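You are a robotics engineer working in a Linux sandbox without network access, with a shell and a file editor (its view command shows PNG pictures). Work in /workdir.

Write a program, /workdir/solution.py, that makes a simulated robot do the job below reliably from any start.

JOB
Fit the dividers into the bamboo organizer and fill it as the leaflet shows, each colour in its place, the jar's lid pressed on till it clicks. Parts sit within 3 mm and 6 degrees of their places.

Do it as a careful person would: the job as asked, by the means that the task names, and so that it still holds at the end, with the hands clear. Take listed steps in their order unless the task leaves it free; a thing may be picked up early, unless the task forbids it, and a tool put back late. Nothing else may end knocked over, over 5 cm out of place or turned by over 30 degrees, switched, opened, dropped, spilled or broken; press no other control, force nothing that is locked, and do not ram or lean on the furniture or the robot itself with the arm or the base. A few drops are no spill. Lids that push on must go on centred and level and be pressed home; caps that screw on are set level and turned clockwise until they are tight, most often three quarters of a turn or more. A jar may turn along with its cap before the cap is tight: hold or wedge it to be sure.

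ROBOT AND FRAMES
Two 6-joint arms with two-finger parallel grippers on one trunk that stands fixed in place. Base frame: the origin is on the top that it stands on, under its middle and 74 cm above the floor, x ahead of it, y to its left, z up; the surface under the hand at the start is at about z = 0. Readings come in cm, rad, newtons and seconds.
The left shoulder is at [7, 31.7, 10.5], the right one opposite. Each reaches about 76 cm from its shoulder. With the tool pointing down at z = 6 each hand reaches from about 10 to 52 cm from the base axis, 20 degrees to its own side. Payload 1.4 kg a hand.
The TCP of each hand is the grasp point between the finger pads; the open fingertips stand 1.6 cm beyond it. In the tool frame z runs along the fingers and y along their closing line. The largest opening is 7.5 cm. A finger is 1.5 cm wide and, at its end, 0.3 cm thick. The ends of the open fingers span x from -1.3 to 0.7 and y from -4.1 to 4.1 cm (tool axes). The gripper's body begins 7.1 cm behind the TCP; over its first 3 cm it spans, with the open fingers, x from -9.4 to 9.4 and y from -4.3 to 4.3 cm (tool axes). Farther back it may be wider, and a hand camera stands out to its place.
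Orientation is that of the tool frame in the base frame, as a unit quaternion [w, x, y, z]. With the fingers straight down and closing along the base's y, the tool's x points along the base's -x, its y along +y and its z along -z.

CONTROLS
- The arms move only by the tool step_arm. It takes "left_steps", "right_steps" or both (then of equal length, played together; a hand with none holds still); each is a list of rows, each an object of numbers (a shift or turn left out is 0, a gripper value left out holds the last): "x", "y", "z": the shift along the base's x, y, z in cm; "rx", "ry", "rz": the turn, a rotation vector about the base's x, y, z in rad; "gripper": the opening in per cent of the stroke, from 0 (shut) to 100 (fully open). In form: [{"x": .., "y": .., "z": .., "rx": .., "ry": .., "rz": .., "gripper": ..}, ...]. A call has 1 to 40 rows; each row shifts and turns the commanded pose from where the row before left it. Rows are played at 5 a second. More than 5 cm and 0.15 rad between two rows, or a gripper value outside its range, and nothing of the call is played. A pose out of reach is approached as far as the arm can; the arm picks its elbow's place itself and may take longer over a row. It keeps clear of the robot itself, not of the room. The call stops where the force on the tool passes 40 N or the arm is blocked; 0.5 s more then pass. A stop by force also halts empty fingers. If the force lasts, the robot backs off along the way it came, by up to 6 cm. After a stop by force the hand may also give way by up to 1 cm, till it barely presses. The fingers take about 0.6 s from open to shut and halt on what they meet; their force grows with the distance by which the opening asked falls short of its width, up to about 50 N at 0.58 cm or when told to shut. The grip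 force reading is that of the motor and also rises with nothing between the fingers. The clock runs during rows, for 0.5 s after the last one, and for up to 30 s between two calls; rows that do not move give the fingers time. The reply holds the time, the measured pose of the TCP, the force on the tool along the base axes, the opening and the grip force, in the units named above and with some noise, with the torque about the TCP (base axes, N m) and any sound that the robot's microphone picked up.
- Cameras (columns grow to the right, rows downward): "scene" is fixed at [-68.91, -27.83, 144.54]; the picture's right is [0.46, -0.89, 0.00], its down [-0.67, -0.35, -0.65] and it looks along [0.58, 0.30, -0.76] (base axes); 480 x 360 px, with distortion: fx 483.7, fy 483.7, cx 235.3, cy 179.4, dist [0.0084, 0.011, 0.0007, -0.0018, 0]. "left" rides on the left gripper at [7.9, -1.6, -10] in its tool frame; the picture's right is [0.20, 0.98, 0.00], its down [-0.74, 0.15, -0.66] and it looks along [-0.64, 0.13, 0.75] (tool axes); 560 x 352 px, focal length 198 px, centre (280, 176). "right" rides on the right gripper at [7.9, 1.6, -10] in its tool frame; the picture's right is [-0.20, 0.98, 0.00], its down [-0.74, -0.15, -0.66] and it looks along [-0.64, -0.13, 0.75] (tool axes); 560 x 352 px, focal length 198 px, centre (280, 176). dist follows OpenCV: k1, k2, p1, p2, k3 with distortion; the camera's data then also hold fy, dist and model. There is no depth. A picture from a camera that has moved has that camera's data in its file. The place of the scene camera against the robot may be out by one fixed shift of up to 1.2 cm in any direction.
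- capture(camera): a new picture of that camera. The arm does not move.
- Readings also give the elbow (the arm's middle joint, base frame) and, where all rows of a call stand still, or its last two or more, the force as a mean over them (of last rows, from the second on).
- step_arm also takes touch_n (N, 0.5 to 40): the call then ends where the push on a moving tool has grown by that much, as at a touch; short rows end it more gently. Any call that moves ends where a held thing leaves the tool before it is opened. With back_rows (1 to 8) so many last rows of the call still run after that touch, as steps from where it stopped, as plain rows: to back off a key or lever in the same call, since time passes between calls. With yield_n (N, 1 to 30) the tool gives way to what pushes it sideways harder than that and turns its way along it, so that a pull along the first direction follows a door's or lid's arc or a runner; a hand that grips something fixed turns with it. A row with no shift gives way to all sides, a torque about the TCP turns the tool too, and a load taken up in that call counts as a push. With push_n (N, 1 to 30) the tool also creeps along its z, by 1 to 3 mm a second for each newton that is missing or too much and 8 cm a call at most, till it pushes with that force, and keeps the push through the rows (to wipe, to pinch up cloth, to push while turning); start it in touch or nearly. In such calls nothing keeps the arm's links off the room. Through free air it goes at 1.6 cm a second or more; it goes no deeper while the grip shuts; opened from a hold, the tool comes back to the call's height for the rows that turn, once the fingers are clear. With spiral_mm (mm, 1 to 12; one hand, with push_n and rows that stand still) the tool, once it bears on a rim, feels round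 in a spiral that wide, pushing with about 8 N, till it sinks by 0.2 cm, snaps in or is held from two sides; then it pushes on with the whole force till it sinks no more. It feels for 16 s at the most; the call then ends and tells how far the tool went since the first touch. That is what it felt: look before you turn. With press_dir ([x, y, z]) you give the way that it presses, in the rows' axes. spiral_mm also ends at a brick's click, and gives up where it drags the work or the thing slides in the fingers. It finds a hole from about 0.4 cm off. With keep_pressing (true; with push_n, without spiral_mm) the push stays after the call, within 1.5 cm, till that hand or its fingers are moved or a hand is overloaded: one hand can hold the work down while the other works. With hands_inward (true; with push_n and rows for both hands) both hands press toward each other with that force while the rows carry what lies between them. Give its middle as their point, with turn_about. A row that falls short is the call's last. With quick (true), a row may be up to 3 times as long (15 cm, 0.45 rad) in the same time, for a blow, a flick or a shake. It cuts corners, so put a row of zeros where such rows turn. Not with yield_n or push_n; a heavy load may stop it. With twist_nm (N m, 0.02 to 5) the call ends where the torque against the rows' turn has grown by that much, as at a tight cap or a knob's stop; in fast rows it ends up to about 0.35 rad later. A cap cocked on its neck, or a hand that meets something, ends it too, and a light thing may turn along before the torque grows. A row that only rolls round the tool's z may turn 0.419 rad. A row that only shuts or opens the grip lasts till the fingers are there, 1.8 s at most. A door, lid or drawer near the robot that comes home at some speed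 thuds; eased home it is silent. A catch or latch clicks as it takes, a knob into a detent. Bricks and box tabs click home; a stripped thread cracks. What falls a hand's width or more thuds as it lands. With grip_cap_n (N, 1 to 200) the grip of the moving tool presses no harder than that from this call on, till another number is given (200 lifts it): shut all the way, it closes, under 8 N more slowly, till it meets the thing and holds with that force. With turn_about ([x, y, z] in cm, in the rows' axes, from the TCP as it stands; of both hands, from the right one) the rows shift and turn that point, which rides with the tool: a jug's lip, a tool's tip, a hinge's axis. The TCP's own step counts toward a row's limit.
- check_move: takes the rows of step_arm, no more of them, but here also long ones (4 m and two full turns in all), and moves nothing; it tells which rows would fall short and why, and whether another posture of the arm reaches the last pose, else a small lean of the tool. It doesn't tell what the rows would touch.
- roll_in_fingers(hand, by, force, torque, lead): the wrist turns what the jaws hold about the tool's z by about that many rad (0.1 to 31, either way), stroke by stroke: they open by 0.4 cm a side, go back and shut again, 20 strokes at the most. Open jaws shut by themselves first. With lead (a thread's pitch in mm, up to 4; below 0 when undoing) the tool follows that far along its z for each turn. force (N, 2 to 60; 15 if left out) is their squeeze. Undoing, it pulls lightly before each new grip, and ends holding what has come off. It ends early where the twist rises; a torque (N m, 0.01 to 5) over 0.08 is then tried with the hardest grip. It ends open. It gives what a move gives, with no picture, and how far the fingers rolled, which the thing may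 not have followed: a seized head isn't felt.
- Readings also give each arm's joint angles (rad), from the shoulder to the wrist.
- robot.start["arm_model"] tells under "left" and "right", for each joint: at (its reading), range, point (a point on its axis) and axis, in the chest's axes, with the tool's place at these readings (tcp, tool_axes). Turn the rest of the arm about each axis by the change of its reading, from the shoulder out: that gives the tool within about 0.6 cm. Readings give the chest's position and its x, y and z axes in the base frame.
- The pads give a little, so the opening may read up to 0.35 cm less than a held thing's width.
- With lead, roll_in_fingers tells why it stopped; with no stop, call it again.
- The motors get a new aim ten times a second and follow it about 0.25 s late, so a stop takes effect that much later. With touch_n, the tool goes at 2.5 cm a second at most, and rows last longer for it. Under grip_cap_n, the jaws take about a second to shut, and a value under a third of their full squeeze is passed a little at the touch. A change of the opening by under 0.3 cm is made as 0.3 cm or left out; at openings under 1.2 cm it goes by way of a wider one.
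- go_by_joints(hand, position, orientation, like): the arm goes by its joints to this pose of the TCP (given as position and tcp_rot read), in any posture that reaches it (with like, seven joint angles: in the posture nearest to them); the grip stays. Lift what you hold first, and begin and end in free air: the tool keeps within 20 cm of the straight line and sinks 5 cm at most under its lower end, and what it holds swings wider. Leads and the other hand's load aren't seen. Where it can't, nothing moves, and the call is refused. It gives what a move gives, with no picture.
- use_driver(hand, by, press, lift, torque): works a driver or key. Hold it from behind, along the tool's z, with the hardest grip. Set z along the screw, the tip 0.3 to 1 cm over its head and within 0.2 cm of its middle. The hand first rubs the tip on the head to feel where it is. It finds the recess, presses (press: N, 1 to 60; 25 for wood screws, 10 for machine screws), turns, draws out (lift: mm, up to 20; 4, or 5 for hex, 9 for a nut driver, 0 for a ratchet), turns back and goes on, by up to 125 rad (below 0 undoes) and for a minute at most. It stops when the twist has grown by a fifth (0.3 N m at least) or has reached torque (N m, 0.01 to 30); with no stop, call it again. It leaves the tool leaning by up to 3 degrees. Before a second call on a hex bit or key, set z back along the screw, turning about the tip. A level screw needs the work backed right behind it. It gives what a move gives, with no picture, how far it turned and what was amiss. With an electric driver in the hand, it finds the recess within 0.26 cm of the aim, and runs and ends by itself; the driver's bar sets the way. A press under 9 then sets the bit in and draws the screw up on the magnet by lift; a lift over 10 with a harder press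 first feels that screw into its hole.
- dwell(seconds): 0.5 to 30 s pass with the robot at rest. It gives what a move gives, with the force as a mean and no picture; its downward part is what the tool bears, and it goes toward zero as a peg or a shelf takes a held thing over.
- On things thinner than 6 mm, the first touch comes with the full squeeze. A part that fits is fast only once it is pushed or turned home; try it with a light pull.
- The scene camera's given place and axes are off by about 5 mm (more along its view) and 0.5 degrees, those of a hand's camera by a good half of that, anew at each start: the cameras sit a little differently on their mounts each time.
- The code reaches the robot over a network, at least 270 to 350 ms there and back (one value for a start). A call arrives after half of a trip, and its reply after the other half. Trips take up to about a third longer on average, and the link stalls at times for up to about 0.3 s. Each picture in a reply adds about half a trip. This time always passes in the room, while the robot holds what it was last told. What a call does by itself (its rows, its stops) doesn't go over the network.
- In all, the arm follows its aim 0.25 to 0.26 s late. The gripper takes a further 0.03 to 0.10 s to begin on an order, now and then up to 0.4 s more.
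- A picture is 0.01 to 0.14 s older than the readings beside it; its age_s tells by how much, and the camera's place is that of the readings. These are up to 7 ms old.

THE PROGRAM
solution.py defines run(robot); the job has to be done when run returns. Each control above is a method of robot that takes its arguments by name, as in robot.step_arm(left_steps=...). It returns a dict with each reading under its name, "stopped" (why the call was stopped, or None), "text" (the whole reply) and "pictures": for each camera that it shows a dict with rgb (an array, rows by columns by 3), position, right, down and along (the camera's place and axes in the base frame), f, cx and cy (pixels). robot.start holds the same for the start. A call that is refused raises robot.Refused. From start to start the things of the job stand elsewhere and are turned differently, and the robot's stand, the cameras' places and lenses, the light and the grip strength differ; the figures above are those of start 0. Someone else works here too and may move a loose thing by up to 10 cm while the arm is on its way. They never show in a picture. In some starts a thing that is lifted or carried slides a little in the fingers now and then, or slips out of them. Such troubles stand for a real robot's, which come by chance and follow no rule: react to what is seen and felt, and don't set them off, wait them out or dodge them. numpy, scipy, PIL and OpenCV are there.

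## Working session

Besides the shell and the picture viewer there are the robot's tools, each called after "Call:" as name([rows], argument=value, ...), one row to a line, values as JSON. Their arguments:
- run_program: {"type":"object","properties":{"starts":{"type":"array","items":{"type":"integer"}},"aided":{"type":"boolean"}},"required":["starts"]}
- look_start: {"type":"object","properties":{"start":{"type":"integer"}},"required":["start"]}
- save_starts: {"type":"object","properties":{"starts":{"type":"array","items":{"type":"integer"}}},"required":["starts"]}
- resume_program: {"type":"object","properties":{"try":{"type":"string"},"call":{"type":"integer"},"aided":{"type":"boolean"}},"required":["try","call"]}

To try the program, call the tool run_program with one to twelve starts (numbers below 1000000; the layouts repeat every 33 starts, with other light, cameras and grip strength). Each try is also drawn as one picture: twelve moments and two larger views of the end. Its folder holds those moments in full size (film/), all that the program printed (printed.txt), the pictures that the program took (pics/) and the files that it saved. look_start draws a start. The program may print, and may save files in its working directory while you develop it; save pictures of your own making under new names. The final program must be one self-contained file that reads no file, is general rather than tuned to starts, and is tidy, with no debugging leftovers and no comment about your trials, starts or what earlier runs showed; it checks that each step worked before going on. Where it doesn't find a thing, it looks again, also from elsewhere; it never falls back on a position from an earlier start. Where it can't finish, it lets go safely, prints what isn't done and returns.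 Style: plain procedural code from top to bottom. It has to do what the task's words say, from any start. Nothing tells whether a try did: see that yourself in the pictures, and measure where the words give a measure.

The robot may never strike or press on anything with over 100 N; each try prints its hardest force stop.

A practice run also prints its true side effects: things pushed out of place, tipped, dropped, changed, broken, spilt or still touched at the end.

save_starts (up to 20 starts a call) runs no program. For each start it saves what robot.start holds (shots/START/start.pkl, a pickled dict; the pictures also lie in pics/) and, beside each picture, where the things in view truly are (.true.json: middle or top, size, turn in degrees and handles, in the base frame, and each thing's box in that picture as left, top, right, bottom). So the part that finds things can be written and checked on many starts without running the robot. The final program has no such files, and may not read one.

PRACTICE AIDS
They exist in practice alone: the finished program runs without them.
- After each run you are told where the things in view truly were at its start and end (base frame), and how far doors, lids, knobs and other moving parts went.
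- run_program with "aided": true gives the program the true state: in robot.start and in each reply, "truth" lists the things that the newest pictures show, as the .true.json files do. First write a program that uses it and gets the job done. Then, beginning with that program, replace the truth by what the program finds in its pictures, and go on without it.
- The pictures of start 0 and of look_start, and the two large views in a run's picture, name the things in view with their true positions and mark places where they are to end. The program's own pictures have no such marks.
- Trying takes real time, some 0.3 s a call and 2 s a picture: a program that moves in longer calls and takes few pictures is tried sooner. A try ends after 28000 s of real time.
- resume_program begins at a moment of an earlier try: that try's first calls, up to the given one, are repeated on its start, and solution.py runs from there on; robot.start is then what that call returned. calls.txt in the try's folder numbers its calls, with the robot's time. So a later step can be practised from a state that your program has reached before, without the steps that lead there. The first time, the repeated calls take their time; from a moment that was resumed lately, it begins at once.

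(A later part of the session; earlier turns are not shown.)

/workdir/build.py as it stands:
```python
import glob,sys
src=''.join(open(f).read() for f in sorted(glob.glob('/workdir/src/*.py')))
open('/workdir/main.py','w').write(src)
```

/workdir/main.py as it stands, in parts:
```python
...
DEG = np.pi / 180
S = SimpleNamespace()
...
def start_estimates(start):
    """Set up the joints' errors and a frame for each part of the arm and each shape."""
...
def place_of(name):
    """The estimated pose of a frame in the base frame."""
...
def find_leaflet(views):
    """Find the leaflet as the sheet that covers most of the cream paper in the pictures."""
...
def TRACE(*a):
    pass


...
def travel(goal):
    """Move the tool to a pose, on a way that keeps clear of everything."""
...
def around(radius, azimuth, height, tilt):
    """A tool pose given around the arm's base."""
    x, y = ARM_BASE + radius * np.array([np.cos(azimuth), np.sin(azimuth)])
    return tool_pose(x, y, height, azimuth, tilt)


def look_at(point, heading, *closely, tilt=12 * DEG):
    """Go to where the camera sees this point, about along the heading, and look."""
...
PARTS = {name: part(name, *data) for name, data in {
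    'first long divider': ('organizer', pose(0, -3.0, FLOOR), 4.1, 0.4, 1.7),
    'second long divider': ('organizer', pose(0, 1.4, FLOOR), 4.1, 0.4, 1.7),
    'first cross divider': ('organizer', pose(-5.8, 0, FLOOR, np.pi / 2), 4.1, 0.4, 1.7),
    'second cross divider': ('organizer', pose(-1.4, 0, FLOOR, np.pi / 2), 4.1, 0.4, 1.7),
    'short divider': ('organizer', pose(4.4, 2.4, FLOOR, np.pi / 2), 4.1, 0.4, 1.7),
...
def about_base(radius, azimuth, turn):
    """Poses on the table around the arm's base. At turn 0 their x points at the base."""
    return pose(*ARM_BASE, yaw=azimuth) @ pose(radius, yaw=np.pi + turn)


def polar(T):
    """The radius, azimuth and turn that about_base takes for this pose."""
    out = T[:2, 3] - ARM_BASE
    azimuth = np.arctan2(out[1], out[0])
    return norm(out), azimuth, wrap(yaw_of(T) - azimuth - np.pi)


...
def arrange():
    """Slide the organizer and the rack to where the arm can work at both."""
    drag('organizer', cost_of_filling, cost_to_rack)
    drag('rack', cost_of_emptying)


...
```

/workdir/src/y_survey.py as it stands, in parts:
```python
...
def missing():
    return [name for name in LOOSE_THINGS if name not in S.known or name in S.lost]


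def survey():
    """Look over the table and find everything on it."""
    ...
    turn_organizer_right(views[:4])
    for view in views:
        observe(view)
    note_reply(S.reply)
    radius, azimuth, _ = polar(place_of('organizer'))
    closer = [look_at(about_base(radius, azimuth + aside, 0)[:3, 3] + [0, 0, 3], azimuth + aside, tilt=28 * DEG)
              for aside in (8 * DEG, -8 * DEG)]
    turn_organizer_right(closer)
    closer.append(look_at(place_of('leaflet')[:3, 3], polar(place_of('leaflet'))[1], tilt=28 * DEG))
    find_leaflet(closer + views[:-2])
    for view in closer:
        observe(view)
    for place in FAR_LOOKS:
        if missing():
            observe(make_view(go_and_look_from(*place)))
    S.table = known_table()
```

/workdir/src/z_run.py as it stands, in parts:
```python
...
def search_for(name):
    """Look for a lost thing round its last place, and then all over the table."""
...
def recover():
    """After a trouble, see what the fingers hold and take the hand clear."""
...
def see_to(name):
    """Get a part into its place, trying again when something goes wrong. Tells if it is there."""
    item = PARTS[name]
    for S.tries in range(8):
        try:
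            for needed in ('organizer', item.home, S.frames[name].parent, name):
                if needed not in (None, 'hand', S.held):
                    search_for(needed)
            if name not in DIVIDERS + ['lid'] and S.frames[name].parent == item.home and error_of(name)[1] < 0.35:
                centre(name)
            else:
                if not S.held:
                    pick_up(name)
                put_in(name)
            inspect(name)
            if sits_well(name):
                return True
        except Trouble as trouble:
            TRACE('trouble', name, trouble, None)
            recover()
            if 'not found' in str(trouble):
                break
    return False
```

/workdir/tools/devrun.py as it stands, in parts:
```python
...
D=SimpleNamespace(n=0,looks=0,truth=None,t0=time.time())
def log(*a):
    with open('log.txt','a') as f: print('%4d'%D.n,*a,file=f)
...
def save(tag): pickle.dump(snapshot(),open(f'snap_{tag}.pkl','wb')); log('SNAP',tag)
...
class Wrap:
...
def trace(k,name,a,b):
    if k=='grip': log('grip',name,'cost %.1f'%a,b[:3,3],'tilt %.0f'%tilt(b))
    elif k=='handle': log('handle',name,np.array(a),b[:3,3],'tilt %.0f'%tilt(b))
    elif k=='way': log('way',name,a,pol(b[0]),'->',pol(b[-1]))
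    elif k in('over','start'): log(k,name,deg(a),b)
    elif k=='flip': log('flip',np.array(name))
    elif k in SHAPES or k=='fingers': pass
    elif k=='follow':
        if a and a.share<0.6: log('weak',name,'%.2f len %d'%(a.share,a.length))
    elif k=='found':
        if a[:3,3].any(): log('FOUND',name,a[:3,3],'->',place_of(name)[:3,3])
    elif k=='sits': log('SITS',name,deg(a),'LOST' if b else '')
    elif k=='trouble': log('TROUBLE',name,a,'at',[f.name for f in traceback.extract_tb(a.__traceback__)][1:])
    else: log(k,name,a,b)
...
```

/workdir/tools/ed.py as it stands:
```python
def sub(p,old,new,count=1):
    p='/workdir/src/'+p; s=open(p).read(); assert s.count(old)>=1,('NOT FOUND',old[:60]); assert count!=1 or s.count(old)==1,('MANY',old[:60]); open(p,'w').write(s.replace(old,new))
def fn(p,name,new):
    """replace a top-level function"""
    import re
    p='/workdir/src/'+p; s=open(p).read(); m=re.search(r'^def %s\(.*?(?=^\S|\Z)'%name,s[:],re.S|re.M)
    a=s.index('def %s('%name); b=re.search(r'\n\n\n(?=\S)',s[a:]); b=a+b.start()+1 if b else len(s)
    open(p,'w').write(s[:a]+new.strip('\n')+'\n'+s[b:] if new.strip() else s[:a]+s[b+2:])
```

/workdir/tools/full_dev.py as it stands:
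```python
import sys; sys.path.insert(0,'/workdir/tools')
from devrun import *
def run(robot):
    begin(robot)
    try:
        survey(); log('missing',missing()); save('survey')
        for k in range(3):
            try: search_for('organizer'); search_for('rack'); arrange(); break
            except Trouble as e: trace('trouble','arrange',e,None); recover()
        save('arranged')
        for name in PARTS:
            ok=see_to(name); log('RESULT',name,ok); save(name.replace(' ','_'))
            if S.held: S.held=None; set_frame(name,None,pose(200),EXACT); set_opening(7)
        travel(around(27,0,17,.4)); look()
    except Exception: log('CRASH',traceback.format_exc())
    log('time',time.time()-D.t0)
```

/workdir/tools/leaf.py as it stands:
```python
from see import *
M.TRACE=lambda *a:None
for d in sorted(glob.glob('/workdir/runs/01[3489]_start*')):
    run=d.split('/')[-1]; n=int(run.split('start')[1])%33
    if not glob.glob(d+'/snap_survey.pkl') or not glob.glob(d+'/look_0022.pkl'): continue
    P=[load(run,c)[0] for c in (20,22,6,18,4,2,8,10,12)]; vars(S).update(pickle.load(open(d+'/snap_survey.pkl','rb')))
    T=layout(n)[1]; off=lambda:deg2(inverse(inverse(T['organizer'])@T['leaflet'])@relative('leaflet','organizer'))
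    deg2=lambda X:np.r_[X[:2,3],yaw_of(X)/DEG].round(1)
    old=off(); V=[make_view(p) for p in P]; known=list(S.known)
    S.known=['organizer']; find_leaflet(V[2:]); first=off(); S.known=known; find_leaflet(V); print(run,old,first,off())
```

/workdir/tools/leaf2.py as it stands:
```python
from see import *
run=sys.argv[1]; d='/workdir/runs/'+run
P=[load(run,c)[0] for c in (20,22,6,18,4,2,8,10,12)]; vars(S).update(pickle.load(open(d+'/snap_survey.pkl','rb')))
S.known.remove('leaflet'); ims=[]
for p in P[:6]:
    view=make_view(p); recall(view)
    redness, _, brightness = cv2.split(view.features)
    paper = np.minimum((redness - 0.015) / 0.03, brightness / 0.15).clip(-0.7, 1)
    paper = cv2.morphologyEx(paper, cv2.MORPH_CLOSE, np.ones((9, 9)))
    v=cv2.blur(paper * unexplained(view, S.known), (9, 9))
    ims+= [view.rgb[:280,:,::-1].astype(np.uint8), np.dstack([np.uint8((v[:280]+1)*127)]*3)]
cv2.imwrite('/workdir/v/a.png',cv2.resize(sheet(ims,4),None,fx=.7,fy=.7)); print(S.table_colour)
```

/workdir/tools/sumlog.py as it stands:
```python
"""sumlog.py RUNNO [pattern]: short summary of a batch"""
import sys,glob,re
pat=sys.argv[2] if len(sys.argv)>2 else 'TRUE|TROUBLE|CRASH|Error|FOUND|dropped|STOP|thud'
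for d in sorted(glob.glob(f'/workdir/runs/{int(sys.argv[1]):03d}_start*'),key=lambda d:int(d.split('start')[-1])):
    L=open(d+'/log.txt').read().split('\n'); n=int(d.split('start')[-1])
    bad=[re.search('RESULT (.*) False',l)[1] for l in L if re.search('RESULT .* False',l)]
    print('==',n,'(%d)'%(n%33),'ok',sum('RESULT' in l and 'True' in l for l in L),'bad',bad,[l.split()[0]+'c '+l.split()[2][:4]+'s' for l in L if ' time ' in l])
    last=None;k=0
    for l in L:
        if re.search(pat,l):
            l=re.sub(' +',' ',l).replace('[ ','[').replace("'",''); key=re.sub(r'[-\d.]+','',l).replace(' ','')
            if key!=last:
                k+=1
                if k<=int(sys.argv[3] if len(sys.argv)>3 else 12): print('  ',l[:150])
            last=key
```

View /workdir/v/a.png

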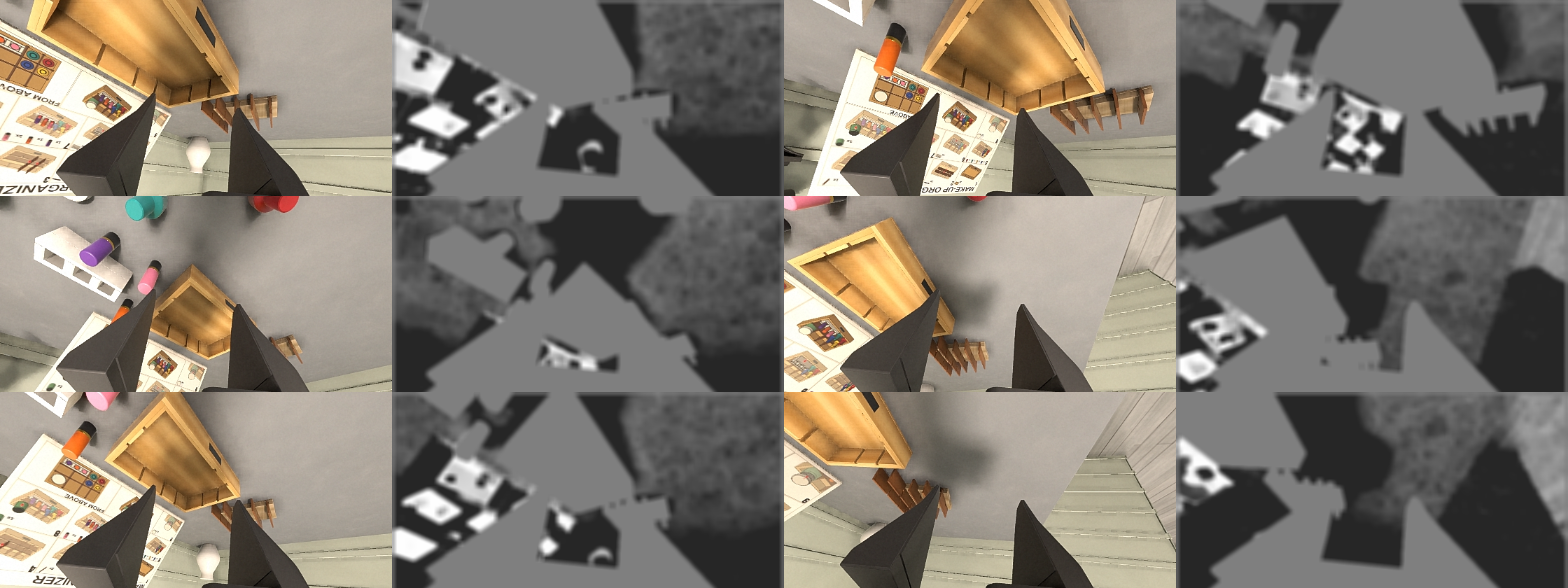

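```bash
cd /workdir; export OMP_NUM_THREADS=1 OPENBLAS_NUM_THREADS=1; python3 - <<'E'
import sys; sys.path.insert(0,'tools')
from ed import *
sub('e_seeing.py',"""        paper = np.minimum((redness - 0.015) / 0.03, brightness / 0.15).clip(-0.7, 1)
""","""        overexposed = view.rgb[..., 0] > 248
        paper = np.minimum((redness - 0.015) / 0.03 + 9 * overexposed, brightness / 0.15).clip(-0.7, 1)
""")
sub('e_seeing.py',"cv2.morphologyEx(paper, cv2.MORPH_CLOSE, np.ones((9, 9)))","cv2.morphologyEx(np.float32(paper), cv2.MORPH_CLOSE, np.ones((9, 9)))")
E
python3 build.py; cd tools; python3 leaf.py; python3 leaf2.py 014_start3
```

```text
013_start0 [-0.7 -2.6  0.9] [ 0.1 -2.2 -1.4] [ 0.  -2.6  1. ]
013_start1 [-2.1 -0.8 -0. ] [-0.8 -1.2  1.4] [-1.1 -1.   0.3]
013_start13 [-1.   1.1  1. ] [ 0.2  1.4 -0.5] [0.2 1.2 0.2]
013_start7 [-0.7  1.  -3.7] [  0.6   3.1 -11.2] [1.2 0.2 3.8]
014_start0 [-1.2 -2.2  0.7] [-0.1 -2.2 -1.1] [ 0.2 -2.7  1.5]
014_start1 [-2.1 -0.3 -0.5] [-0.6 -1.6  3.4] [-1.1 -1.7  3.3]
014_start13 [-0.6  0.9  1.3] [ 0.3  1.2 -0.2] [0.7 1.2 0.3]
014_start3 [-3.5  0.2 -0.3] [-4.8 -0.9 -4.3] [ 3.5 -0.2 16.3]
014_start7 [-0.5  1.1 -1.6] [-0.8  1.6 -6.4] [1.5 0.3 2.8]
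018_start1 [-2.1 -1.3  1.3] [-0.7 -1.6  2.6] [-0.7 -1.4  1.8]
018_start11 [-0.3 -0.3 -1.7] [ 0.8  0.2 -3. ] [ 0.8  0.1 -2.4]
018_start15 [-1.4 -1.6  0.6] [-2.1 -0.1 -4.1] [-0.2 -1.   3.8]
018_start19 [-11.7  -2.1 -13.6] [-8.1 -0.6 -9.6] [-0.7  0.3  3.8]
018_start2 [-2.5  0.5 -1.3] [-3.9 -0.6 -4.8] [0.6 2.4 4.1]
018_start5 [-1.   1.   1.6] [-0.   1.9 -0.1] [-0.   1.9  0.2]
018_start6 [-1.3  2.9 -3.3] [-0.3 -0.4  0.3] [-0.7 -0.2  1. ]
018_start9 [-2.3 -0.2 -2. ] [-1.4  1.2 -1.4] [-1.6  1.1 -1.9]
019_start0 [-0.9 -2.5  0.6] [ 0.  -2.4  0.5] [ 0.1 -2.1 -0.6]
019_start5 [-1.2  1.4 -0.5] [ 0.3  2.1 -0. ] [-0.2  2.   1.4]
[120. 124. 117.]
```

View /workdir/v/a.png

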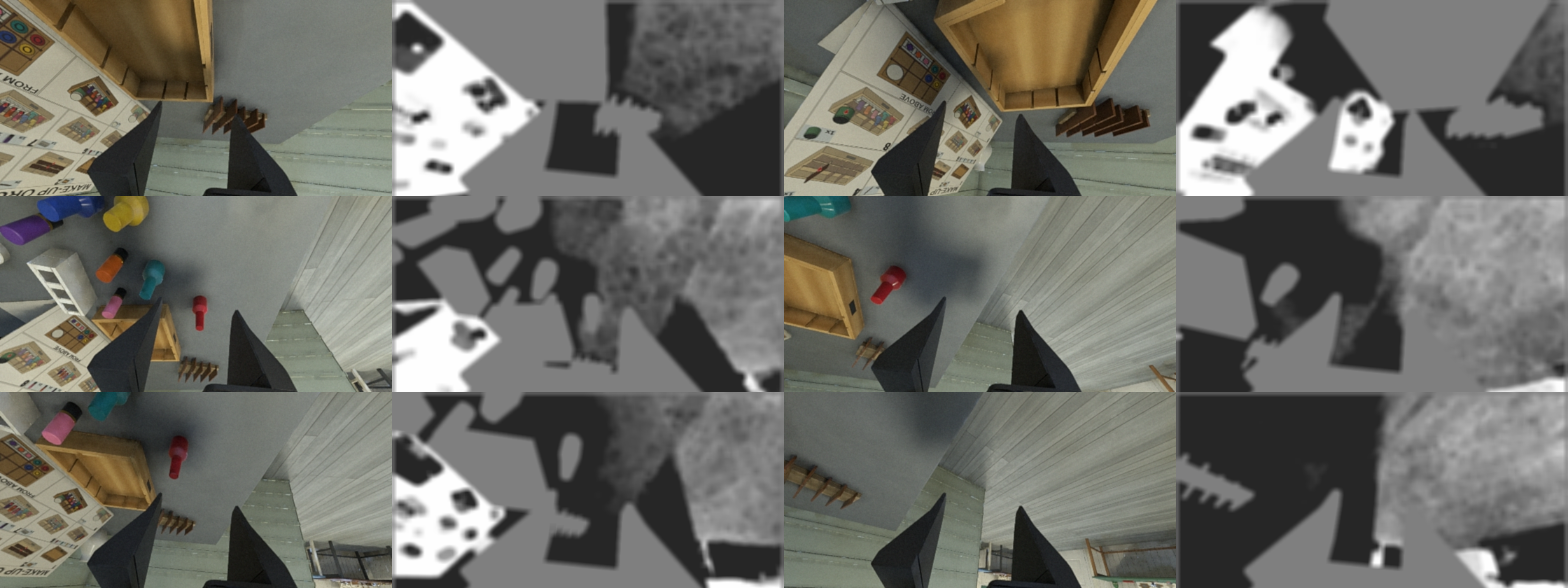

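```bash
cd /workdir; export OMP_NUM_THREADS=1 OPENBLAS_NUM_THREADS=1; python3 - <<'E'
import sys; sys.path.insert(0,'tools')
from ed import *
sub('y_survey.py',"""    closer.append(look_at(place_of('leaflet')[:3, 3], polar(place_of('leaflet'))[1], tilt=28 * DEG))
    find_leaflet(closer + views[:-2])
""","""    if 'leaflet' in S.known:
        radius, azimuth, _ = polar(place_of('leaflet'))
        closer.append(look_at(about_base(min(radius - 6, 50), azimuth, 0)[:3, 3], azimuth, tilt=28 * DEG))
    find_leaflet(closer + views[:-2])
""")
open('src/z_run.py','a').write('''

def prepare():
    """Find everything, and bring the organizer and the rack within reach."""
    survey()
    TRACE('snap', 'survey', missing(), None)
    for S.tries in range(4):
        try:
            search_for('organizer')
            search_for('rack')
            arrange()
            TRACE('snap', 'arranged', None, None)
            return
        except Trouble as trouble:
            TRACE('trouble', 'arrange', trouble, None)
            recover()


def run(robot):
    S.robot = robot
    start_estimates(robot.start)
    to_do = list(PARTS)
    try:
        prepare()
        while to_do and see_to(to_do[0]):
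            TRACE('snap', to_do[0], True, None)
            to_do.pop(0)
        travel(around(27, 0, 17, 0.4))
    except (Trouble, robot.Refused) as trouble:
        TRACE('trouble', 'run', trouble, None)
        print(f'Stopped: {trouble}.')
    print('Not done: ' + ', '.join(to_do) + '.' if to_do else 'All parts are in place.')
''')
s=open('tools/devrun.py').read()
s=s.replace("    elif k=='flip'","    elif k=='snap': log('RESULT',name,a); save(name.replace(' ','_'))\n    elif k=='flip'")
open('tools/devrun.py','w').write(s)
open('tools/full_dev.py','w').write('''import sys; sys.path.insert(0,'/workdir/tools')
from devrun import *
def run(robot):
    try: M.run(Wrap(robot)); save('end')
    except Exception: log('CRASH',traceback.format_exc()); print('CRASH')
    log('time',time.time()-D.t0)
''')
E
sed -i 's/for S.tries in range(8):/for S.tries in range(4):/' src/z_run.py; python3 build.py; cp tools/full_dev.py solution.py; python3 -c "import solution"; ls runs/018_start9 | grep -v look_ | head -30
```

```text
calls.txt
film
film.png
log.txt
pics
printed.txt
snap_arranged.pkl
snap_blue_polish.pkl
snap_first_cross_divider.pkl
snap_first_long_divider.pkl
snap_jar.pkl
snap_lid.pkl
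snap_orange_lipstick.pkl
snap_pink_lipstick.pkl
snap_purple_lipstick.pkl
snap_red_polish.pkl
snap_second_cross_divider.pkl
snap_second_long_divider.pkl
snap_short_divider.pkl
snap_stand.pkl
snap_survey.pkl
snap_teal_polish.pkl
snap_yellow_polish.pkl
solution.py
```

Call:
run_program(starts=[35,48,52,41,49,51,53,57,58,59,60,61], aided=true)

```text
start 35: the simulator could not run this start; take another

start 48: the program did not end by itself; ended at 46 s after 24 calls; force stops 0; side effects: none; picture: runs/021_start48/film.png
truly, at the start (base frame, cm): bamboo organizer middle [37.9, 27.6, 2.3], turned -141.0 degrees; long divider middle [64.4, 41.6, 2.5], turned -102.0 degrees; long divider middle [61.0, 42.3, 2.5], turned -102.0 degrees; cross divider middle [57.7, 43.0, 2.5], turned -102.0 degrees; cross divider middle [54.4, 43.7, 2.5], turned -102.0 degrees; short divider middle [51.1, 44.4, 2.5], turned -102.0 degrees; red nail polish middle [25.0, 17.1, 4.0], turned -126.0 degrees; teal nail polish middle [18.4, 28.0, 4.0], turned -170.0 degrees; yellow nail polish middle [12.6, 15.3, 4.0], turned -152.0 degrees; blue nail polish middle [19.0, 10.7, 4.0], turned -122.0 degrees; lipstick stand middle [32.6, 3.1, 2.7], turned -137.0 degrees; pink lipstick middle [21.7, 21.0, 3.6], turned -129.0 degrees; orange lipstick middle [27.8, 5.5, 3.6], turned -132.0 degrees; purple lipstick middle [18.8, 1.7, 3.6], turned -121.0 degrees; cotton swab jar middle [12.3, -2.6, 3.5], turned -128.0 degrees; jar lid middle [22.0, -4.4, 0.7], turned -140.0 degrees
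truly, at the end (base frame, cm): bamboo organizer middle [37.9, 27.6, 2.3], turned -141.0 degrees; long divider middle [64.4, 41.6, 2.5], turned -102.0 degrees; long divider middle [61.0, 42.3, 2.5], turned -102.0 degrees; cross divider middle [57.7, 43.0, 2.5], turned -102.0 degrees; cross divider middle [54.4, 43.7, 2.5], turned -102.0 degrees; red nail polish middle [25.0, 17.1, 4.0], turned -126.0 degrees; teal nail polish middle [18.4, 28.0, 4.0], turned -170.0 degrees; yellow nail polish middle [12.6, 15.3, 4.0], turned -152.0 degrees; blue nail polish middle [19.0, 10.7, 4.0], turned -122.0 degrees; lipstick stand middle [32.6, 3.1, 2.7], turned -137.0 degrees; pink lipstick middle [21.7, 21.0, 3.6], turned -129.0 degrees; orange lipstick middle [27.8, 5.5, 3.6], turned -132.0 degrees; purple lipstick middle [18.8, 1.7, 3.6], turned -121.0 degrees; cotton swab jar middle [12.3, -2.6, 3.5], turned -128.0 degrees; jar lid middle [22.0, -4.4, 0.7], turned -140.0 degrees; cactus middle [29.3, -44.9, 8.1], turned -135.0 degrees

start 52: the program ran to its end; ended at 805 s after 362 calls; force stops 0; side effects: divider cross1 is still touched; picture: runs/021_start52/film.png
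truly, at the start (base frame, cm): bamboo organizer middle [50.2, 1.0, 2.3], turned -178.0 degrees; long divider middle [75.5, 4.2, 2.5], turned 151.0 degrees; long divider middle [77.1, 7.2, 2.5], turned 151.0 degrees; cross divider middle [78.8, 10.2, 2.5], turned 151.0 degrees; cross divider middle [80.4, 13.2, 2.5], turned 151.0 degrees; short divider middle [82.1, 16.2, 2.5], turned 151.0 degrees; red nail polish middle [40.9, 18.6, 4.0], turned 143.0 degrees; teal nail polish middle [27.6, 12.7, 4.0], turned -155.0 degrees; yellow nail polish middle [29.8, 20.1, 4.0], turned 172.0 degrees; blue nail polish middle [10.7, 10.6, 4.0], turned 180.0 degrees; lipstick stand middle [31.9, -2.6, 2.7], turned -179.0 degrees; pink lipstick middle [35.8, 12.3, 3.6], turned 167.0 degrees; orange lipstick middle [30.3, 3.2, 3.6], turned -159.0 degrees; purple lipstick middle [20.3, 14.0, 3.6], turned -156.0 degrees; cotton swab jar middle [17.5, 2.2, 3.5], turned 180.0 degrees; jar lid middle [26.4, -9.4, 0.7], turned 167.0 degrees
truly, at the end (base frame, cm): bamboo organizer middle [46.8, 2.7, 2.3], turned 106.0 degrees; long divider middle [45.5, 2.3, 2.5], turned 106.0 degrees; long divider middle [49.7, 3.4, 2.5], turned 106.0 degrees; cross divider middle [31.7, 30.3, 15.4], turned 179.0 degrees; cross divider middle [48.4, -2.9, 2.5], turned -164.0 degrees; short divider middle [64.6, 27.8, 2.5], turned 169.0 degrees; red nail polish middle [40.9, 18.6, 4.0], turned 143.0 degrees; teal nail polish middle [27.6, 12.7, 4.0], turned -155.0 degrees; yellow nail polish middle [29.8, 20.1, 4.0], turned 172.0 degrees; blue nail polish middle [10.7, 10.6, 4.0], turned 180.0 degrees; lipstick stand middle [31.9, -2.6, 2.7], turned -179.0 degrees; pink lipstick middle [35.8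, 12.3, 3.6], turned 167.0 degrees; orange lipstick middle [30.3, 3.2, 3.6], turned -159.0 degrees; purple lipstick middle [20.3, 14.0, 3.6], turned -156.0 degrees; cotton swab jar middle [17.5, 2.2, 3.5], turned 180.0 degrees; jar lid middle [26.4, -9.4, 0.7], turned 167.0 degrees
Not done: second cross divider, short divider, red polish, teal polish, yellow polish, blue polish, stand, pink lipstick, orange lipstick, purple lipstick, jar, lid.

start 41: the program ran to its end; ended at 355 s after 157 calls; force stops 0; side effects: divider long2 is still touched; picture: runs/021_start41/film.png
truly, at the start (base frame, cm): bamboo organizer middle [50.4, 4.0, 2.3], turned -164.0 degrees; long divider middle [75.4, -7.0, 2.5], turned 174.0 degrees; long divider middle [75.8, -3.6, 2.5], turned 174.0 degrees; cross divider middle [76.1, -0.2, 2.5], turned 174.0 degrees; cross divider middle [76.5, 3.2, 2.5], turned 174.0 degrees; short divider middle [76.8, 6.6, 2.5], turned 174.0 degrees; red nail polish middle [38.8, 21.7, 4.0], turned 172.0 degrees; teal nail polish middle [33.0, 16.6, 4.0], turned 155.0 degrees; yellow nail polish middle [26.1, -1.2, 4.0], turned -179.0 degrees; blue nail polish middle [21.2, 19.0, 4.0], turned 175.0 degrees; lipstick stand middle [30.1, -7.8, 2.7], turned 165.0 degrees; pink lipstick middle [33.4, 11.4, 3.6], turned -173.0 degrees; orange lipstick middle [28.9, 3.3, 3.6], turned -180.0 degrees; purple lipstick middle [25.5, 12.6, 3.6], turned 156.0 degrees; cotton swab jar middle [10.9, 3.5, 3.5], turned -177.0 degrees; jar lid middle [19.2, -10.3, 0.7], turned 178.0 degrees
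truly, at the end (base frame, cm): bamboo organizer middle [52.4, 18.5, 2.3], turned -63.0 degrees; long divider middle [45.0, -10.0, 2.5], turned 157.0 degrees; long divider middle [33.5, 30.0, 14.9], turned -178.0 degrees; cross divider middle [47.5, -3.7, 2.5], turned 158.0 degrees; cross divider middle [48.9, -0.3, 2.5], turned 158.0 degrees; short divider middle [50.2, 2.8, 2.5], turned 158.0 degrees; red nail polish middle [38.8, 21.7, 4.0], turned 172.0 degrees; teal nail polish middle [33.0, 16.6, 4.0], turned 155.0 degrees; yellow nail polish middle [26.1, -1.2, 4.0], turned -179.0 degrees; blue nail polish middle [21.2, 19.0, 4.0], turned 175.0 degrees; lipstick stand middle [30.1, -7.8, 2.7], turned 165.0 degrees; pink lipstick middle [33.4, 11.4, 3.6], turned -173.0 degrees; orange lipstick middle [28.9, 3.3, 3.6], turned -180.0 degrees; purple lipstick middle [25.5, 12.6, 3.6], turned 156.0 degrees; cotton swab jar middle [10.9, 3.5, 3.5], turned -177.0 degrees; jar lid middle [19.2, -10.3, 0.7], turned 178.0 degrees
Not done: first long divider, second long divider, first cross divider, second cross divider, short divider, red polish, teal polish, yellow polish, blue polish, stand, pink lipstick, orange lipstick, purple lipstick, jar, lid.

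start 49: the simulator could not run this start; take another

start 51: the program ran to its end; ended at 1287 s after 696 calls; force stops 0; side effects: none; picture: runs/021_start51/film.png
truly, at the start (base frame, cm): bamboo organizer middle [40.3, 21.0, 2.3], turned -134.0 degrees; long divider middle [56.2, 48.0, 2.5], turned -121.0 degrees; long divider middle [53.3, 49.8, 2.5], turned -121.0 degrees; cross divider middle [50.4, 51.5, 2.5], turned -121.0 degrees; cross divider middle [47.6, 53.3, 2.5], turned -121.0 degrees; short divider middle [44.7, 55.1, 2.5], turned -121.0 degrees; red nail polish middle [20.8, 23.7, 4.0], turned -159.0 degrees; teal nail polish middle [16.8, 14.5, 4.0], turned -135.0 degrees; yellow nail polish middle [7.8, 17.0, 4.0], turned -148.0 degrees; blue nail polish middle [9.5, 2.4, 4.0], turned -150.0 degrees; lipstick stand middle [34.9, 0.7, 2.7], turned -133.0 degrees; pink lipstick middle [33.8, 7.6, 3.6], turned -109.0 degrees; orange lipstick middle [22.5, 11.9, 3.6], turned -159.0 degrees; purple lipstick middle [22.7, 17.8, 3.6], turned -129.0 degrees; cotton swab jar middle [12.8, -4.4, 3.5], turned -159.0 degrees; jar lid middle [22.5, -5.9, 0.7], turned -141.0 degrees
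truly, at the end (base frame, cm): bamboo organizer middle [38.7, 22.1, 2.3], turned 162.0 degrees; long divider middle [38.3, 20.7, 2.5], turned 162.0 degrees; long divider middle [39.6, 24.9, 2.5], turned 162.0 degrees; cross divider middle [40.0, 21.6, 2.5], turned -108.0 degrees; cross divider middle [44.2, 20.2, 2.5], turned -108.0 degrees; short divider middle [33.9, 21.1, 2.5], turned -109.0 degrees; red nail polish middle [47.6, 24.6, 4.5], turned -160.0 degrees; teal nail polish middle [43.7, 26.1, 4.5], turned -133.0 degrees; yellow nail polish middle [46.5, 20.4, 4.5], turned -111.0 degrees; blue nail polish middle [42.3, 21.7, 4.5], turned 53.0 degrees; lipstick stand middle [35.9, 28.5, 3.2], turned -18.0 degrees; pink lipstick middle [39.1, 27.5, 6.9], turned -75.0 degrees; orange lipstick middle [35.8, 28.5, 6.9], turned -80.0 degrees; purple lipstick middle [32.6, 29.5, 6.9], turned -126.0 degrees; cotton swab jar middle [30.6, 20.0, 4.0], turned -147.0 degrees; jar lid middle [30.6, 20.0, 7.4], turned -127.0 degrees
All parts are in place.

start 53: the program ran to its end; ended at 445 s after 183 calls; force stops 0; side effects: divider long2 is still touched; picture: runs/021_start53/film.png
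truly, at the start (base frame, cm): bamboo organizer middle [43.5, 19.8, 2.3], turned -138.0 degrees; long divider middle [65.6, 40.1, 2.5], turned -127.0 degrees; long divider middle [62.9, 42.2, 2.5], turned -127.0 degrees; cross divider middle [60.2, 44.2, 2.5], turned -127.0 degrees; cross divider middle [57.5, 46.3, 2.5], turned -127.0 degrees; short divider middle [54.8, 48.4, 2.5], turned -127.0 degrees; red nail polish middle [22.9, 22.3, 4.0], turned -112.0 degrees; teal nail polish middle [11.9, 19.8, 4.0], turned -132.0 degrees; yellow nail polish middle [15.2, 24.9, 4.0], turned -107.0 degrees; blue nail polish middle [16.6, 14.8, 4.0], turned -160.0 degrees; lipstick stand middle [32.1, 3.7, 2.7], turned -151.0 degrees; pink lipstick middle [31.4, 11.7, 3.6], turned -161.0 degrees; orange lipstick middle [25.2, 8.7, 3.6], turned -126.0 degrees; purple lipstick middle [20.5, -0.7, 3.6], turned -117.0 degrees; cotton swab jar middle [15.2, -4.0, 3.5], turned -135.0 degrees; jar lid middle [23.2, -9.5, 0.7], turned -163.0 degrees
truly, at the end (base frame, cm): bamboo organizer middle [42.6, 21.4, 2.3], turned 154.0 degrees; long divider middle [60.8, 37.7, 2.5], turned -143.0 degrees; long divider middle [33.3, 29.9, 15.2], turned 180.0 degrees; cross divider middle [56.7, 43.0, 2.5], turned -143.0 degrees; cross divider middle [54.6, 45.8, 2.5], turned -142.0 degrees; short divider middle [52.6, 48.5, 2.5], turned -143.0 degrees; red nail polish middle [22.9, 22.3, 4.0], turned -112.0 degrees; teal nail polish middle [11.9, 19.8, 4.0], turned -132.0 degrees; yellow nail polish middle [15.2, 24.9, 4.0], turned -107.0 degrees; blue nail polish middle [16.6, 14.8, 4.0], turned -160.0 degrees; lipstick stand middle [32.1, 3.7, 2.7], turned -151.0 degrees; pink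 lipstick middle [31.4, 11.7, 3.6], turned -161.0 degrees; orange lipstick middle [25.2, 8.7, 3.6], turned -126.0 degrees; purple lipstick middle [20.5, -0.7, 3.6], turned -117.0 degrees; cotton swab jar middle [15.2, -4.0, 3.5], turned -135.0 degrees; jar lid middle [23.2, -9.5, 0.7], turned -163.0 degrees
Not done: first long divider, second long divider, first cross divider, second cross divider, short divider, red polish, teal polish, yellow polish, blue polish, stand, pink lipstick, orange lipstick, purple lipstick, jar, lid.

start 57: the program ran to its end; ended at 1394 s after 751 calls; force stops 0; side effects: none; picture: runs/021_start57/film.png
truly, at the start (base frame, cm): bamboo organizer middle [41.0, 22.3, 2.3], turned -117.0 degrees; long divider middle [63.1, 36.5, 2.5], turned -135.0 degrees; long divider middle [60.8, 38.9, 2.5], turned -135.0 degrees; cross divider middle [58.4, 41.4, 2.5], turned -135.0 degrees; cross divider middle [56.0, 43.8, 2.5], turned -135.0 degrees; short divider middle [53.6, 46.2, 2.5], turned -135.0 degrees; red nail polish middle [22.1, 31.5, 4.0], turned -95.0 degrees; teal nail polish middle [16.2, 22.4, 4.0], turned -159.0 degrees; yellow nail polish middle [19.1, 15.0, 4.0], turned -156.0 degrees; blue nail polish middle [10.3, 6.1, 4.0], turned -119.0 degrees; lipstick stand middle [29.0, 4.0, 2.7], turned -145.0 degrees; pink lipstick middle [28.1, 11.6, 3.6], turned -128.0 degrees; orange lipstick middle [23.0, 10.4, 3.6], turned -157.0 degrees; purple lipstick middle [12.4, 12.5, 3.6], turned -110.0 degrees; cotton swab jar middle [16.3, -0.2, 3.5], turned -115.0 degrees; jar lid middle [31.3, -8.7, 0.7], turned -106.0 degrees
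truly, at the end (base frame, cm): bamboo organizer middle [38.6, 22.1, 2.3], turned 153.0 degrees; long divider middle [37.9, 20.9, 2.5], turned 153.0 degrees; long divider middle [39.9, 24.8, 2.5], turned 153.0 degrees; cross divider middle [39.8, 21.6, 2.5], turned -117.0 degrees; cross divider middle [43.7, 19.5, 2.5], turned -117.0 degrees; short divider middle [33.5, 22.1, 2.5], turned -117.0 degrees; red nail polish middle [48.1, 23.1, 4.5], turned -110.0 degrees; teal nail polish middle [44.1, 25.0, 4.5], turned -156.0 degrees; yellow nail polish middle [45.9, 19.3, 4.5], turned -144.0 degrees; blue nail polish middle [42.1, 21.4, 4.5], turned -84.0 degrees; lipstick stand middle [36.8, 28.8, 3.2], turned 153.0 degrees; pink lipstick middle [39.7, 27.3, 6.9], turned -121.0 degrees; orange lipstick middle [36.7, 28.9, 6.9], turned -150.0 degrees; purple lipstick middle [33.6, 30.3, 6.9], turned -78.0 degrees; cotton swab jar middle [30.2, 21.8, 4.0], turned -116.0 degrees; jar lid middle [30.2, 21.8, 7.4], turned -101.0 degrees
All parts are in place.

start 58: the simulator could not run this start; take another

start 59: the simulator could not run this start; take another

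start 60: the simulator could not run this start; take another

start 61: the program ran to its end; ended at 782 s after 443 calls; force stops 0; side effects: none; picture: runs/021_start61/film.png
truly, at the start (base frame, cm): bamboo organizer middle [38.5, 22.8, 2.3], turned -135.0 degrees; long divider middle [63.9, 32.9, 2.5], turned -139.0 degrees; long divider middle [61.7, 35.4, 2.5], turned -139.0 degrees; cross divider middle [59.4, 38.0, 2.5], turned -139.0 degrees; cross divider middle [57.2, 40.6, 2.5], turned -139.0 degrees; short divider middle [55.0, 43.1, 2.5], turned -139.0 degrees; red nail polish middle [19.1, 23.6, 4.0], turned -160.0 degrees; teal nail polish middle [11.7, 21.9, 4.0], turned -127.0 degrees; yellow nail polish middle [14.5, 15.3, 4.0], turned -145.0 degrees; blue nail polish middle [9.8, 8.1, 4.0], turned -171.0 degrees; lipstick stand middle [32.9, 2.0, 2.7], turned -149.0 degrees; pink lipstick middle [26.5, 14.9, 3.6], turned -100.0 degrees; orange lipstick middle [23.4, 10.3, 3.6], turned -141.0 degrees; purple lipstick middle [21.9, 5.5, 3.6], turned -101.0 degrees; cotton swab jar middle [13.7, -3.3, 3.5], turned -149.0 degrees; jar lid middle [25.8, -8.1, 0.7], turned -106.0 degrees
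truly, at the end (base frame, cm): bamboo organizer middle [40.3, 22.6, 2.3], turned 154.0 degrees; long divider middle [39.8, 21.3, 2.5], turned 154.0 degrees; long divider middle [41.7, 25.3, 2.5], turned 154.0 degrees; cross divider middle [41.6, 22.0, 2.5], turned -116.0 degrees; cross divider middle [45.5, 20.0, 2.5], turned -116.0 degrees; short divider middle [35.4, 22.4, 2.5], turned -117.0 degrees; red nail polish middle [49.6, 23.8, 4.5], turned -164.0 degrees; teal nail polish middle [11.7, 21.9, 4.0], turned -127.0 degrees; yellow nail polish middle [14.5, 15.3, 4.0], turned -145.0 degrees; blue nail polish middle [9.8, 8.1, 4.0], turned -171.0 degrees; lipstick stand middle [32.9, 2.0, 2.7], turned -149.0 degrees; pink lipstick middle [26.5, 14.9, 3.6], turned -100.0 degrees; orange lipstick middle [23.4, 10.3, 3.6], turned -141.0 degrees; purple lipstick middle [21.9, 5.5, 3.6], turned -101.0 degrees; cotton swab jar middle [13.7, -3.3, 3.5], turned -149.0 degrees; jar lid middle [25.8, -8.1, 0.7], turned -106.0 degrees
Stopped: there is no free way.
Not done: teal polish, yellow polish, blue polish, stand, pink lipstick, orange lipstick, purple lipstick, jar, lid.
```

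```bash
cd /workdir; free -m; cat /sys/fs/cgroup/memory.max /sys/fs/cgroup/memory.events /sys/fs/cgroup/memory.peak 2>/dev/null; dmesg 2>/dev/null | tail -5; ls -d runs/021*; tail -3 runs/021_start48/log.txt; cat runs/021_start48/printed.txt; tail -3 runs/021_start48/calls.txt | cut -c1-200; python3 tools/sumlog.py 21
```

```text
               total        used        free      shared  buff/cache   available
Mem:            3984         375        2832          13        1007        3609
Swap:              0           0           0
runs/021_start35
runs/021_start41
runs/021_start48
runs/021_start49
runs/021_start51
runs/021_start52
runs/021_start53
runs/021_start57
runs/021_start58
runs/021_start59
runs/021_start60
runs/021_start61
  18 flip [ 853.15 1038.77]
  22 flip [677.13 495.44]
22 42.2 s capture
23 45.5 s step_arm
24 45.8 s capture
== 35 (2) ok 0 bad [] []
== 41 (8) ok 0 bad [] ['157c 939.s']
    31 FOUND organizer [53.1 1.51 0. ] -> [49.6 3.51 0. ]
    31 TROUBLE arrange a pose is out of reach at [arrange, drag, close_on, travel, way_to]
    50 TRUE moved bamboo organizer [50.4 4. 2.3] -> [52.5 18.4 2.3] tilt 0
    148 TROUBLE first long divider the first long divider does not go in at [put_in]
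    150 TRUE inhand first long divider [0.72 0.71 0.02] tilt 12 (11) op 0.32
    150 TROUBLE first long divider the first long divider cannot be put in as it is held at [put_in, choose_turn]
== 48 (15) ok 0 bad [] []Traceback (most recent call last):
  File "/workdir/tools/sumlog.py", line 5, in <module>
    L=open(d+'/log.txt').read().split('\n'); n=int(d.split('start')[-1])
      ~~~~^^^^^^^^^^^^^^
FileNotFoundError: [Errno 2] No such file or directory: '/workdir/runs/021_start49/log.txt'
```

```bash
cd /workdir; grep -v weak runs/021_start53/log.txt | sed -n 8,75p | cut -c1-170; cat tools/over.py
```

```text
  34 closed organizer 1.01 34.0
  38 TRUE moved bamboo organizer [48.1 25.8  2.3] -> [44.  20.3  2.3] tilt 0
  38 way organizer 0.018844401496821206 r35 az-12 h-16 -> r35 az-12 h-22
  38 way rack 461.58904205920817 r57 az15 h44 -> r52 az15 h21
  38 handle rack [9.   9.   3.19] [ 0.56 -1.7   4.17] tilt 44
  47 closed rack 3.2 10.1
  51 way rack 3.059724657270558 r52 az15 h22 -> r52 az15 h17
  51 RESULT arranged None
  51 SNAP arranged
  52 grip first long divider cost 1.4 [ 0.46 -0.    3.77] tilt 32
  63 closed first long divider 0.32 31.4
  71 over first long divider [-0.4   0.06  5.1  -0.02  4.36 -0.22] None
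  72 start first long divider [-0.52  0.21  4.59 -0.18  4.65 -0.41] [ 0.1 -0.4  5. ]
  73 start first long divider [-0.31  0.01  4.63  0.01  5.56 -0.2 ] [ 0.9 -0.2  2.2]
  74 start first long divider [-0.43 -0.03  4.09 -0.4   3.37 -0.11] [-1.  -0.4  5. ]
  75 start first long divider [-0.49 -0.07  3.83 -0.12  2.58 -0.24] [-0.6  0.3  5.5]
  76 lower first long divider [3.28 3.59 0.  ] [-1.2 -0.6  4.8]
  77 lower first long divider [2.73 3.19 0.  ] [-0.3  0.2  5.1]
  78 lower first long divider [2.69 3.05 1.  ] [-0.1 -0.2  1.9]
  79 lower first long divider [2.15 2.68 0.  ] [-0.2 -0.3  4.6]
  80 lower first long divider [1.78 2.48 0.  ] [-2.  -0.8  9.1]
  81 lower first long divider [1.98 2.52 1.  ] [-0.6 -0.4  3.2]
  82 lower first long divider [2.02 2.54 2.  ] [ 0.1 -0.1  3.9]
  83 lower first long divider [2.04 2.53 3.  ] [-0.4 -0.7  3.4]
  84 lower first long divider [2.03 2.5  4.  ] [ 0.  -0.2  3.7]
  85 lower first long divider [1.6  2.39 0.  ] [-2.5 -0.2 12.1]
  86 lower first long divider [1.89 2.48 1.  ] [0.7 0.3 3.5]
  87 lower first long divider [1.98 2.52 2.  ] [-1.4  0.4  1.4]
  88 lower first long divider [2.02 2.48 3.  ] [-0.1  0.6  4.1]
  89 lower first long divider [1.98 2.5  4.  ] [-1.7  0.5  2.4]
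  90 lower first long divider [1.6 2.4 0. ] [-1.5 -0.6 10.3]
  91 lower first long divider [1.9  2.48 1.  ] [-0.1  0.5  1.9]
  92 lower first long divider [1.98 2.49 2.  ] [-0.6  0.2  1.9]
  93 lower first long divider [1.99 2.47 3.  ] [0.3 0.9 2.8]
  94 lower first long divider [1.97 2.5  4.  ] [0.4 0.  3. ]
  95 lower first long divider [1.6  2.41 0.  ] [-2.   0.3 10.3]
  96 lower first long divider [1.91 2.48 1.  ] [ 0.5 -1.1  1.7]
  97 lower first long divider [1.98 2.52 2.  ] [-1.4 -0.2  0.3]
  98 lower first long divider [2.02 2.52 3.  ] [-0.7  0.8  1. ]
  99 lower first long divider [2.02 2.49 4.  ] [ 2.5 -1.1  3.7]
 100 lower first long divider [1.59 2.39 0.  ] [-0.8 -0.2  8.4]
 101 lower first long divider [1.89 2.47 1.  ] [0.1 0.5 1.8]
 102 lower first long divider [1.97 2.47 2.  ] [ 2.4 -1.5  4.2]
 103 lower first long divider [1.97 2.49 3.  ] [ 0.4 -0.7  2.2]
 104 lower first long divider [1.99 2.47 4.  ] [1.4 0.1 3.1]
 105 TROUBLE first long divider the first long divider does not go in at ['put_in']
 107 TRUE inhand first long divider [-0.27  0.22 -0.1 ] tilt 14 (12) op 0.32
 113 over first long divider [-0.4  -0.05  5.11  0.    4.42  0.09] None
 114 start first long divider [-0.62  0.14  4.62 -0.27  4.87 -0.32] [-1.2  0.5  3.8]
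 115 start first long divider [-0.1   0.03  4.58 -0.24  4.88 -0.21] [0.3 0.4 1.9]
 116 start first long divider [-0.13  0.04  4.22 -0.37  3.16 -0.29] [-0.7  0.1  3.4]
 117 start first long divider [-0.19 -0.06  3.94 -0.26  2.29 -0.22] [-1.7 -0.5  4.6]
 118 lower first long divider [3.39 3.73 0.  ] [-0.2  0.8  2.3]
 119 lower first long divider [2.84 3.4  0.  ] [-0.6 -1.1  4.7]
 120 lower first long divider [2.5  3.15 0.  ] [-0.6  0.2  4.2]
 121 lower first long divider [2.25 2.96 0.  ] [-0.8 -0.2  4.9]
 122 lower first long divider [2.06 2.79 0.  ] [-0.4 -0.2  4.8]
 123 lower first long divider [1.89 2.64 0.  ] [ 0.1 -0.3  3.6]
 124 lower first long divider [1.74 2.55 0.  ] [ 0.5 -0.8  4.5]
 125 lower first long divider [1.65 2.47 0.  ] [-1.2 -1.1  3.7]
 126 lower first long divider [1.57 2.44 0.  ] [ 0.  -0.8  4.7]
 127 lower first long divider [1.54 2.42 0.  ] [-0.2 -0.4  6. ]
 128 lower first long divider [1.92 2.55 1.  ] [ 0.2 -0.1 -0.1]
 129 lower first long divider [2.05 2.63 2.  ] [-0.2 -0.5 -0.1]
 130 lower first long divider [2.13 2.65 3.  ] [1.7 0.1 1.6]
 131 lower first long divider [2.15 2.65 4.  ] [ 0.7  0.1 -0.3]
 132 TROUBLE first long divider the first long divider does not go in at ['put_in']
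 134 TRUE inhand first long divider [-0.41  0.13 -0.17] tilt 15 (13) op 0.32
"""over.py RUNNO: true minus estimated offset of the held part against its seat at the last look before going in"""
from see import *
import re
from devrun import true_name
M.TRACE=lambda *a:None
pat=sys.argv[2] if len(sys.argv)>2 else 'divider'
for d in sorted(glob.glob(f'/workdir/runs/{int(sys.argv[1]):03d}_start*')):
    L=open(d+'/log.txt').read().split('\n'); run=d.split('/')[-1]; looks=sorted(int(f[-8:-4]) for f in glob.glob(d+'/look_*')); done=set()
    for i,l in enumerate(L):
        m=re.match(r' *(\d+) over (.*?) \[',l)
        if not m or not re.search(pat,m[2]) or m[2] in done: continue
        n=m[2]; done.add(n); c=max(k for k in looks if k<=int(m[1])); v,tr=replay(run,c,[PARTS[n].home])
        nxt=next(x for x in L[i:] if re.search('TROUBLE|SITS',x)); T=truth_things(tr)
        cen=(place_of(n)@pose(z=SHAPES[n].half[2]))[:3,3]; ts=[t for t in tr if t['name']==true_name(n)]
        if not ts or 'organizer' not in T: continue
        t=min(ts,key=lambda t:norm(t['centre']-cen)); seat=inverse(place_of('organizer'))@seat_of(n)
        e=carry(inverse(T['organizer']@seat),np.array(t['centre']))[0]-carry(inverse(seat_of(n)),cen)[0]
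        H=relative('hand',n); sd=np.sqrt(np.diag(uncertainty(n,PARTS[n].home)))
        print(run[9:],c,n[:9],e,'tilt %d/%.1f'%(t['tilt'],np.arccos(place_of(n)[2,2])/DEG),'grip %.1f t%.0f'%(H[0,3],np.arccos(-H[2,2])/DEG),'sd',np.r_[sd[:3],sd[4:]/DEG],'FAIL' if 'TROUBLE' in nxt or 'LOST' in nxt else '')
        if 'TROUBLE' in nxt and run[9:] in('2','15'): break
```

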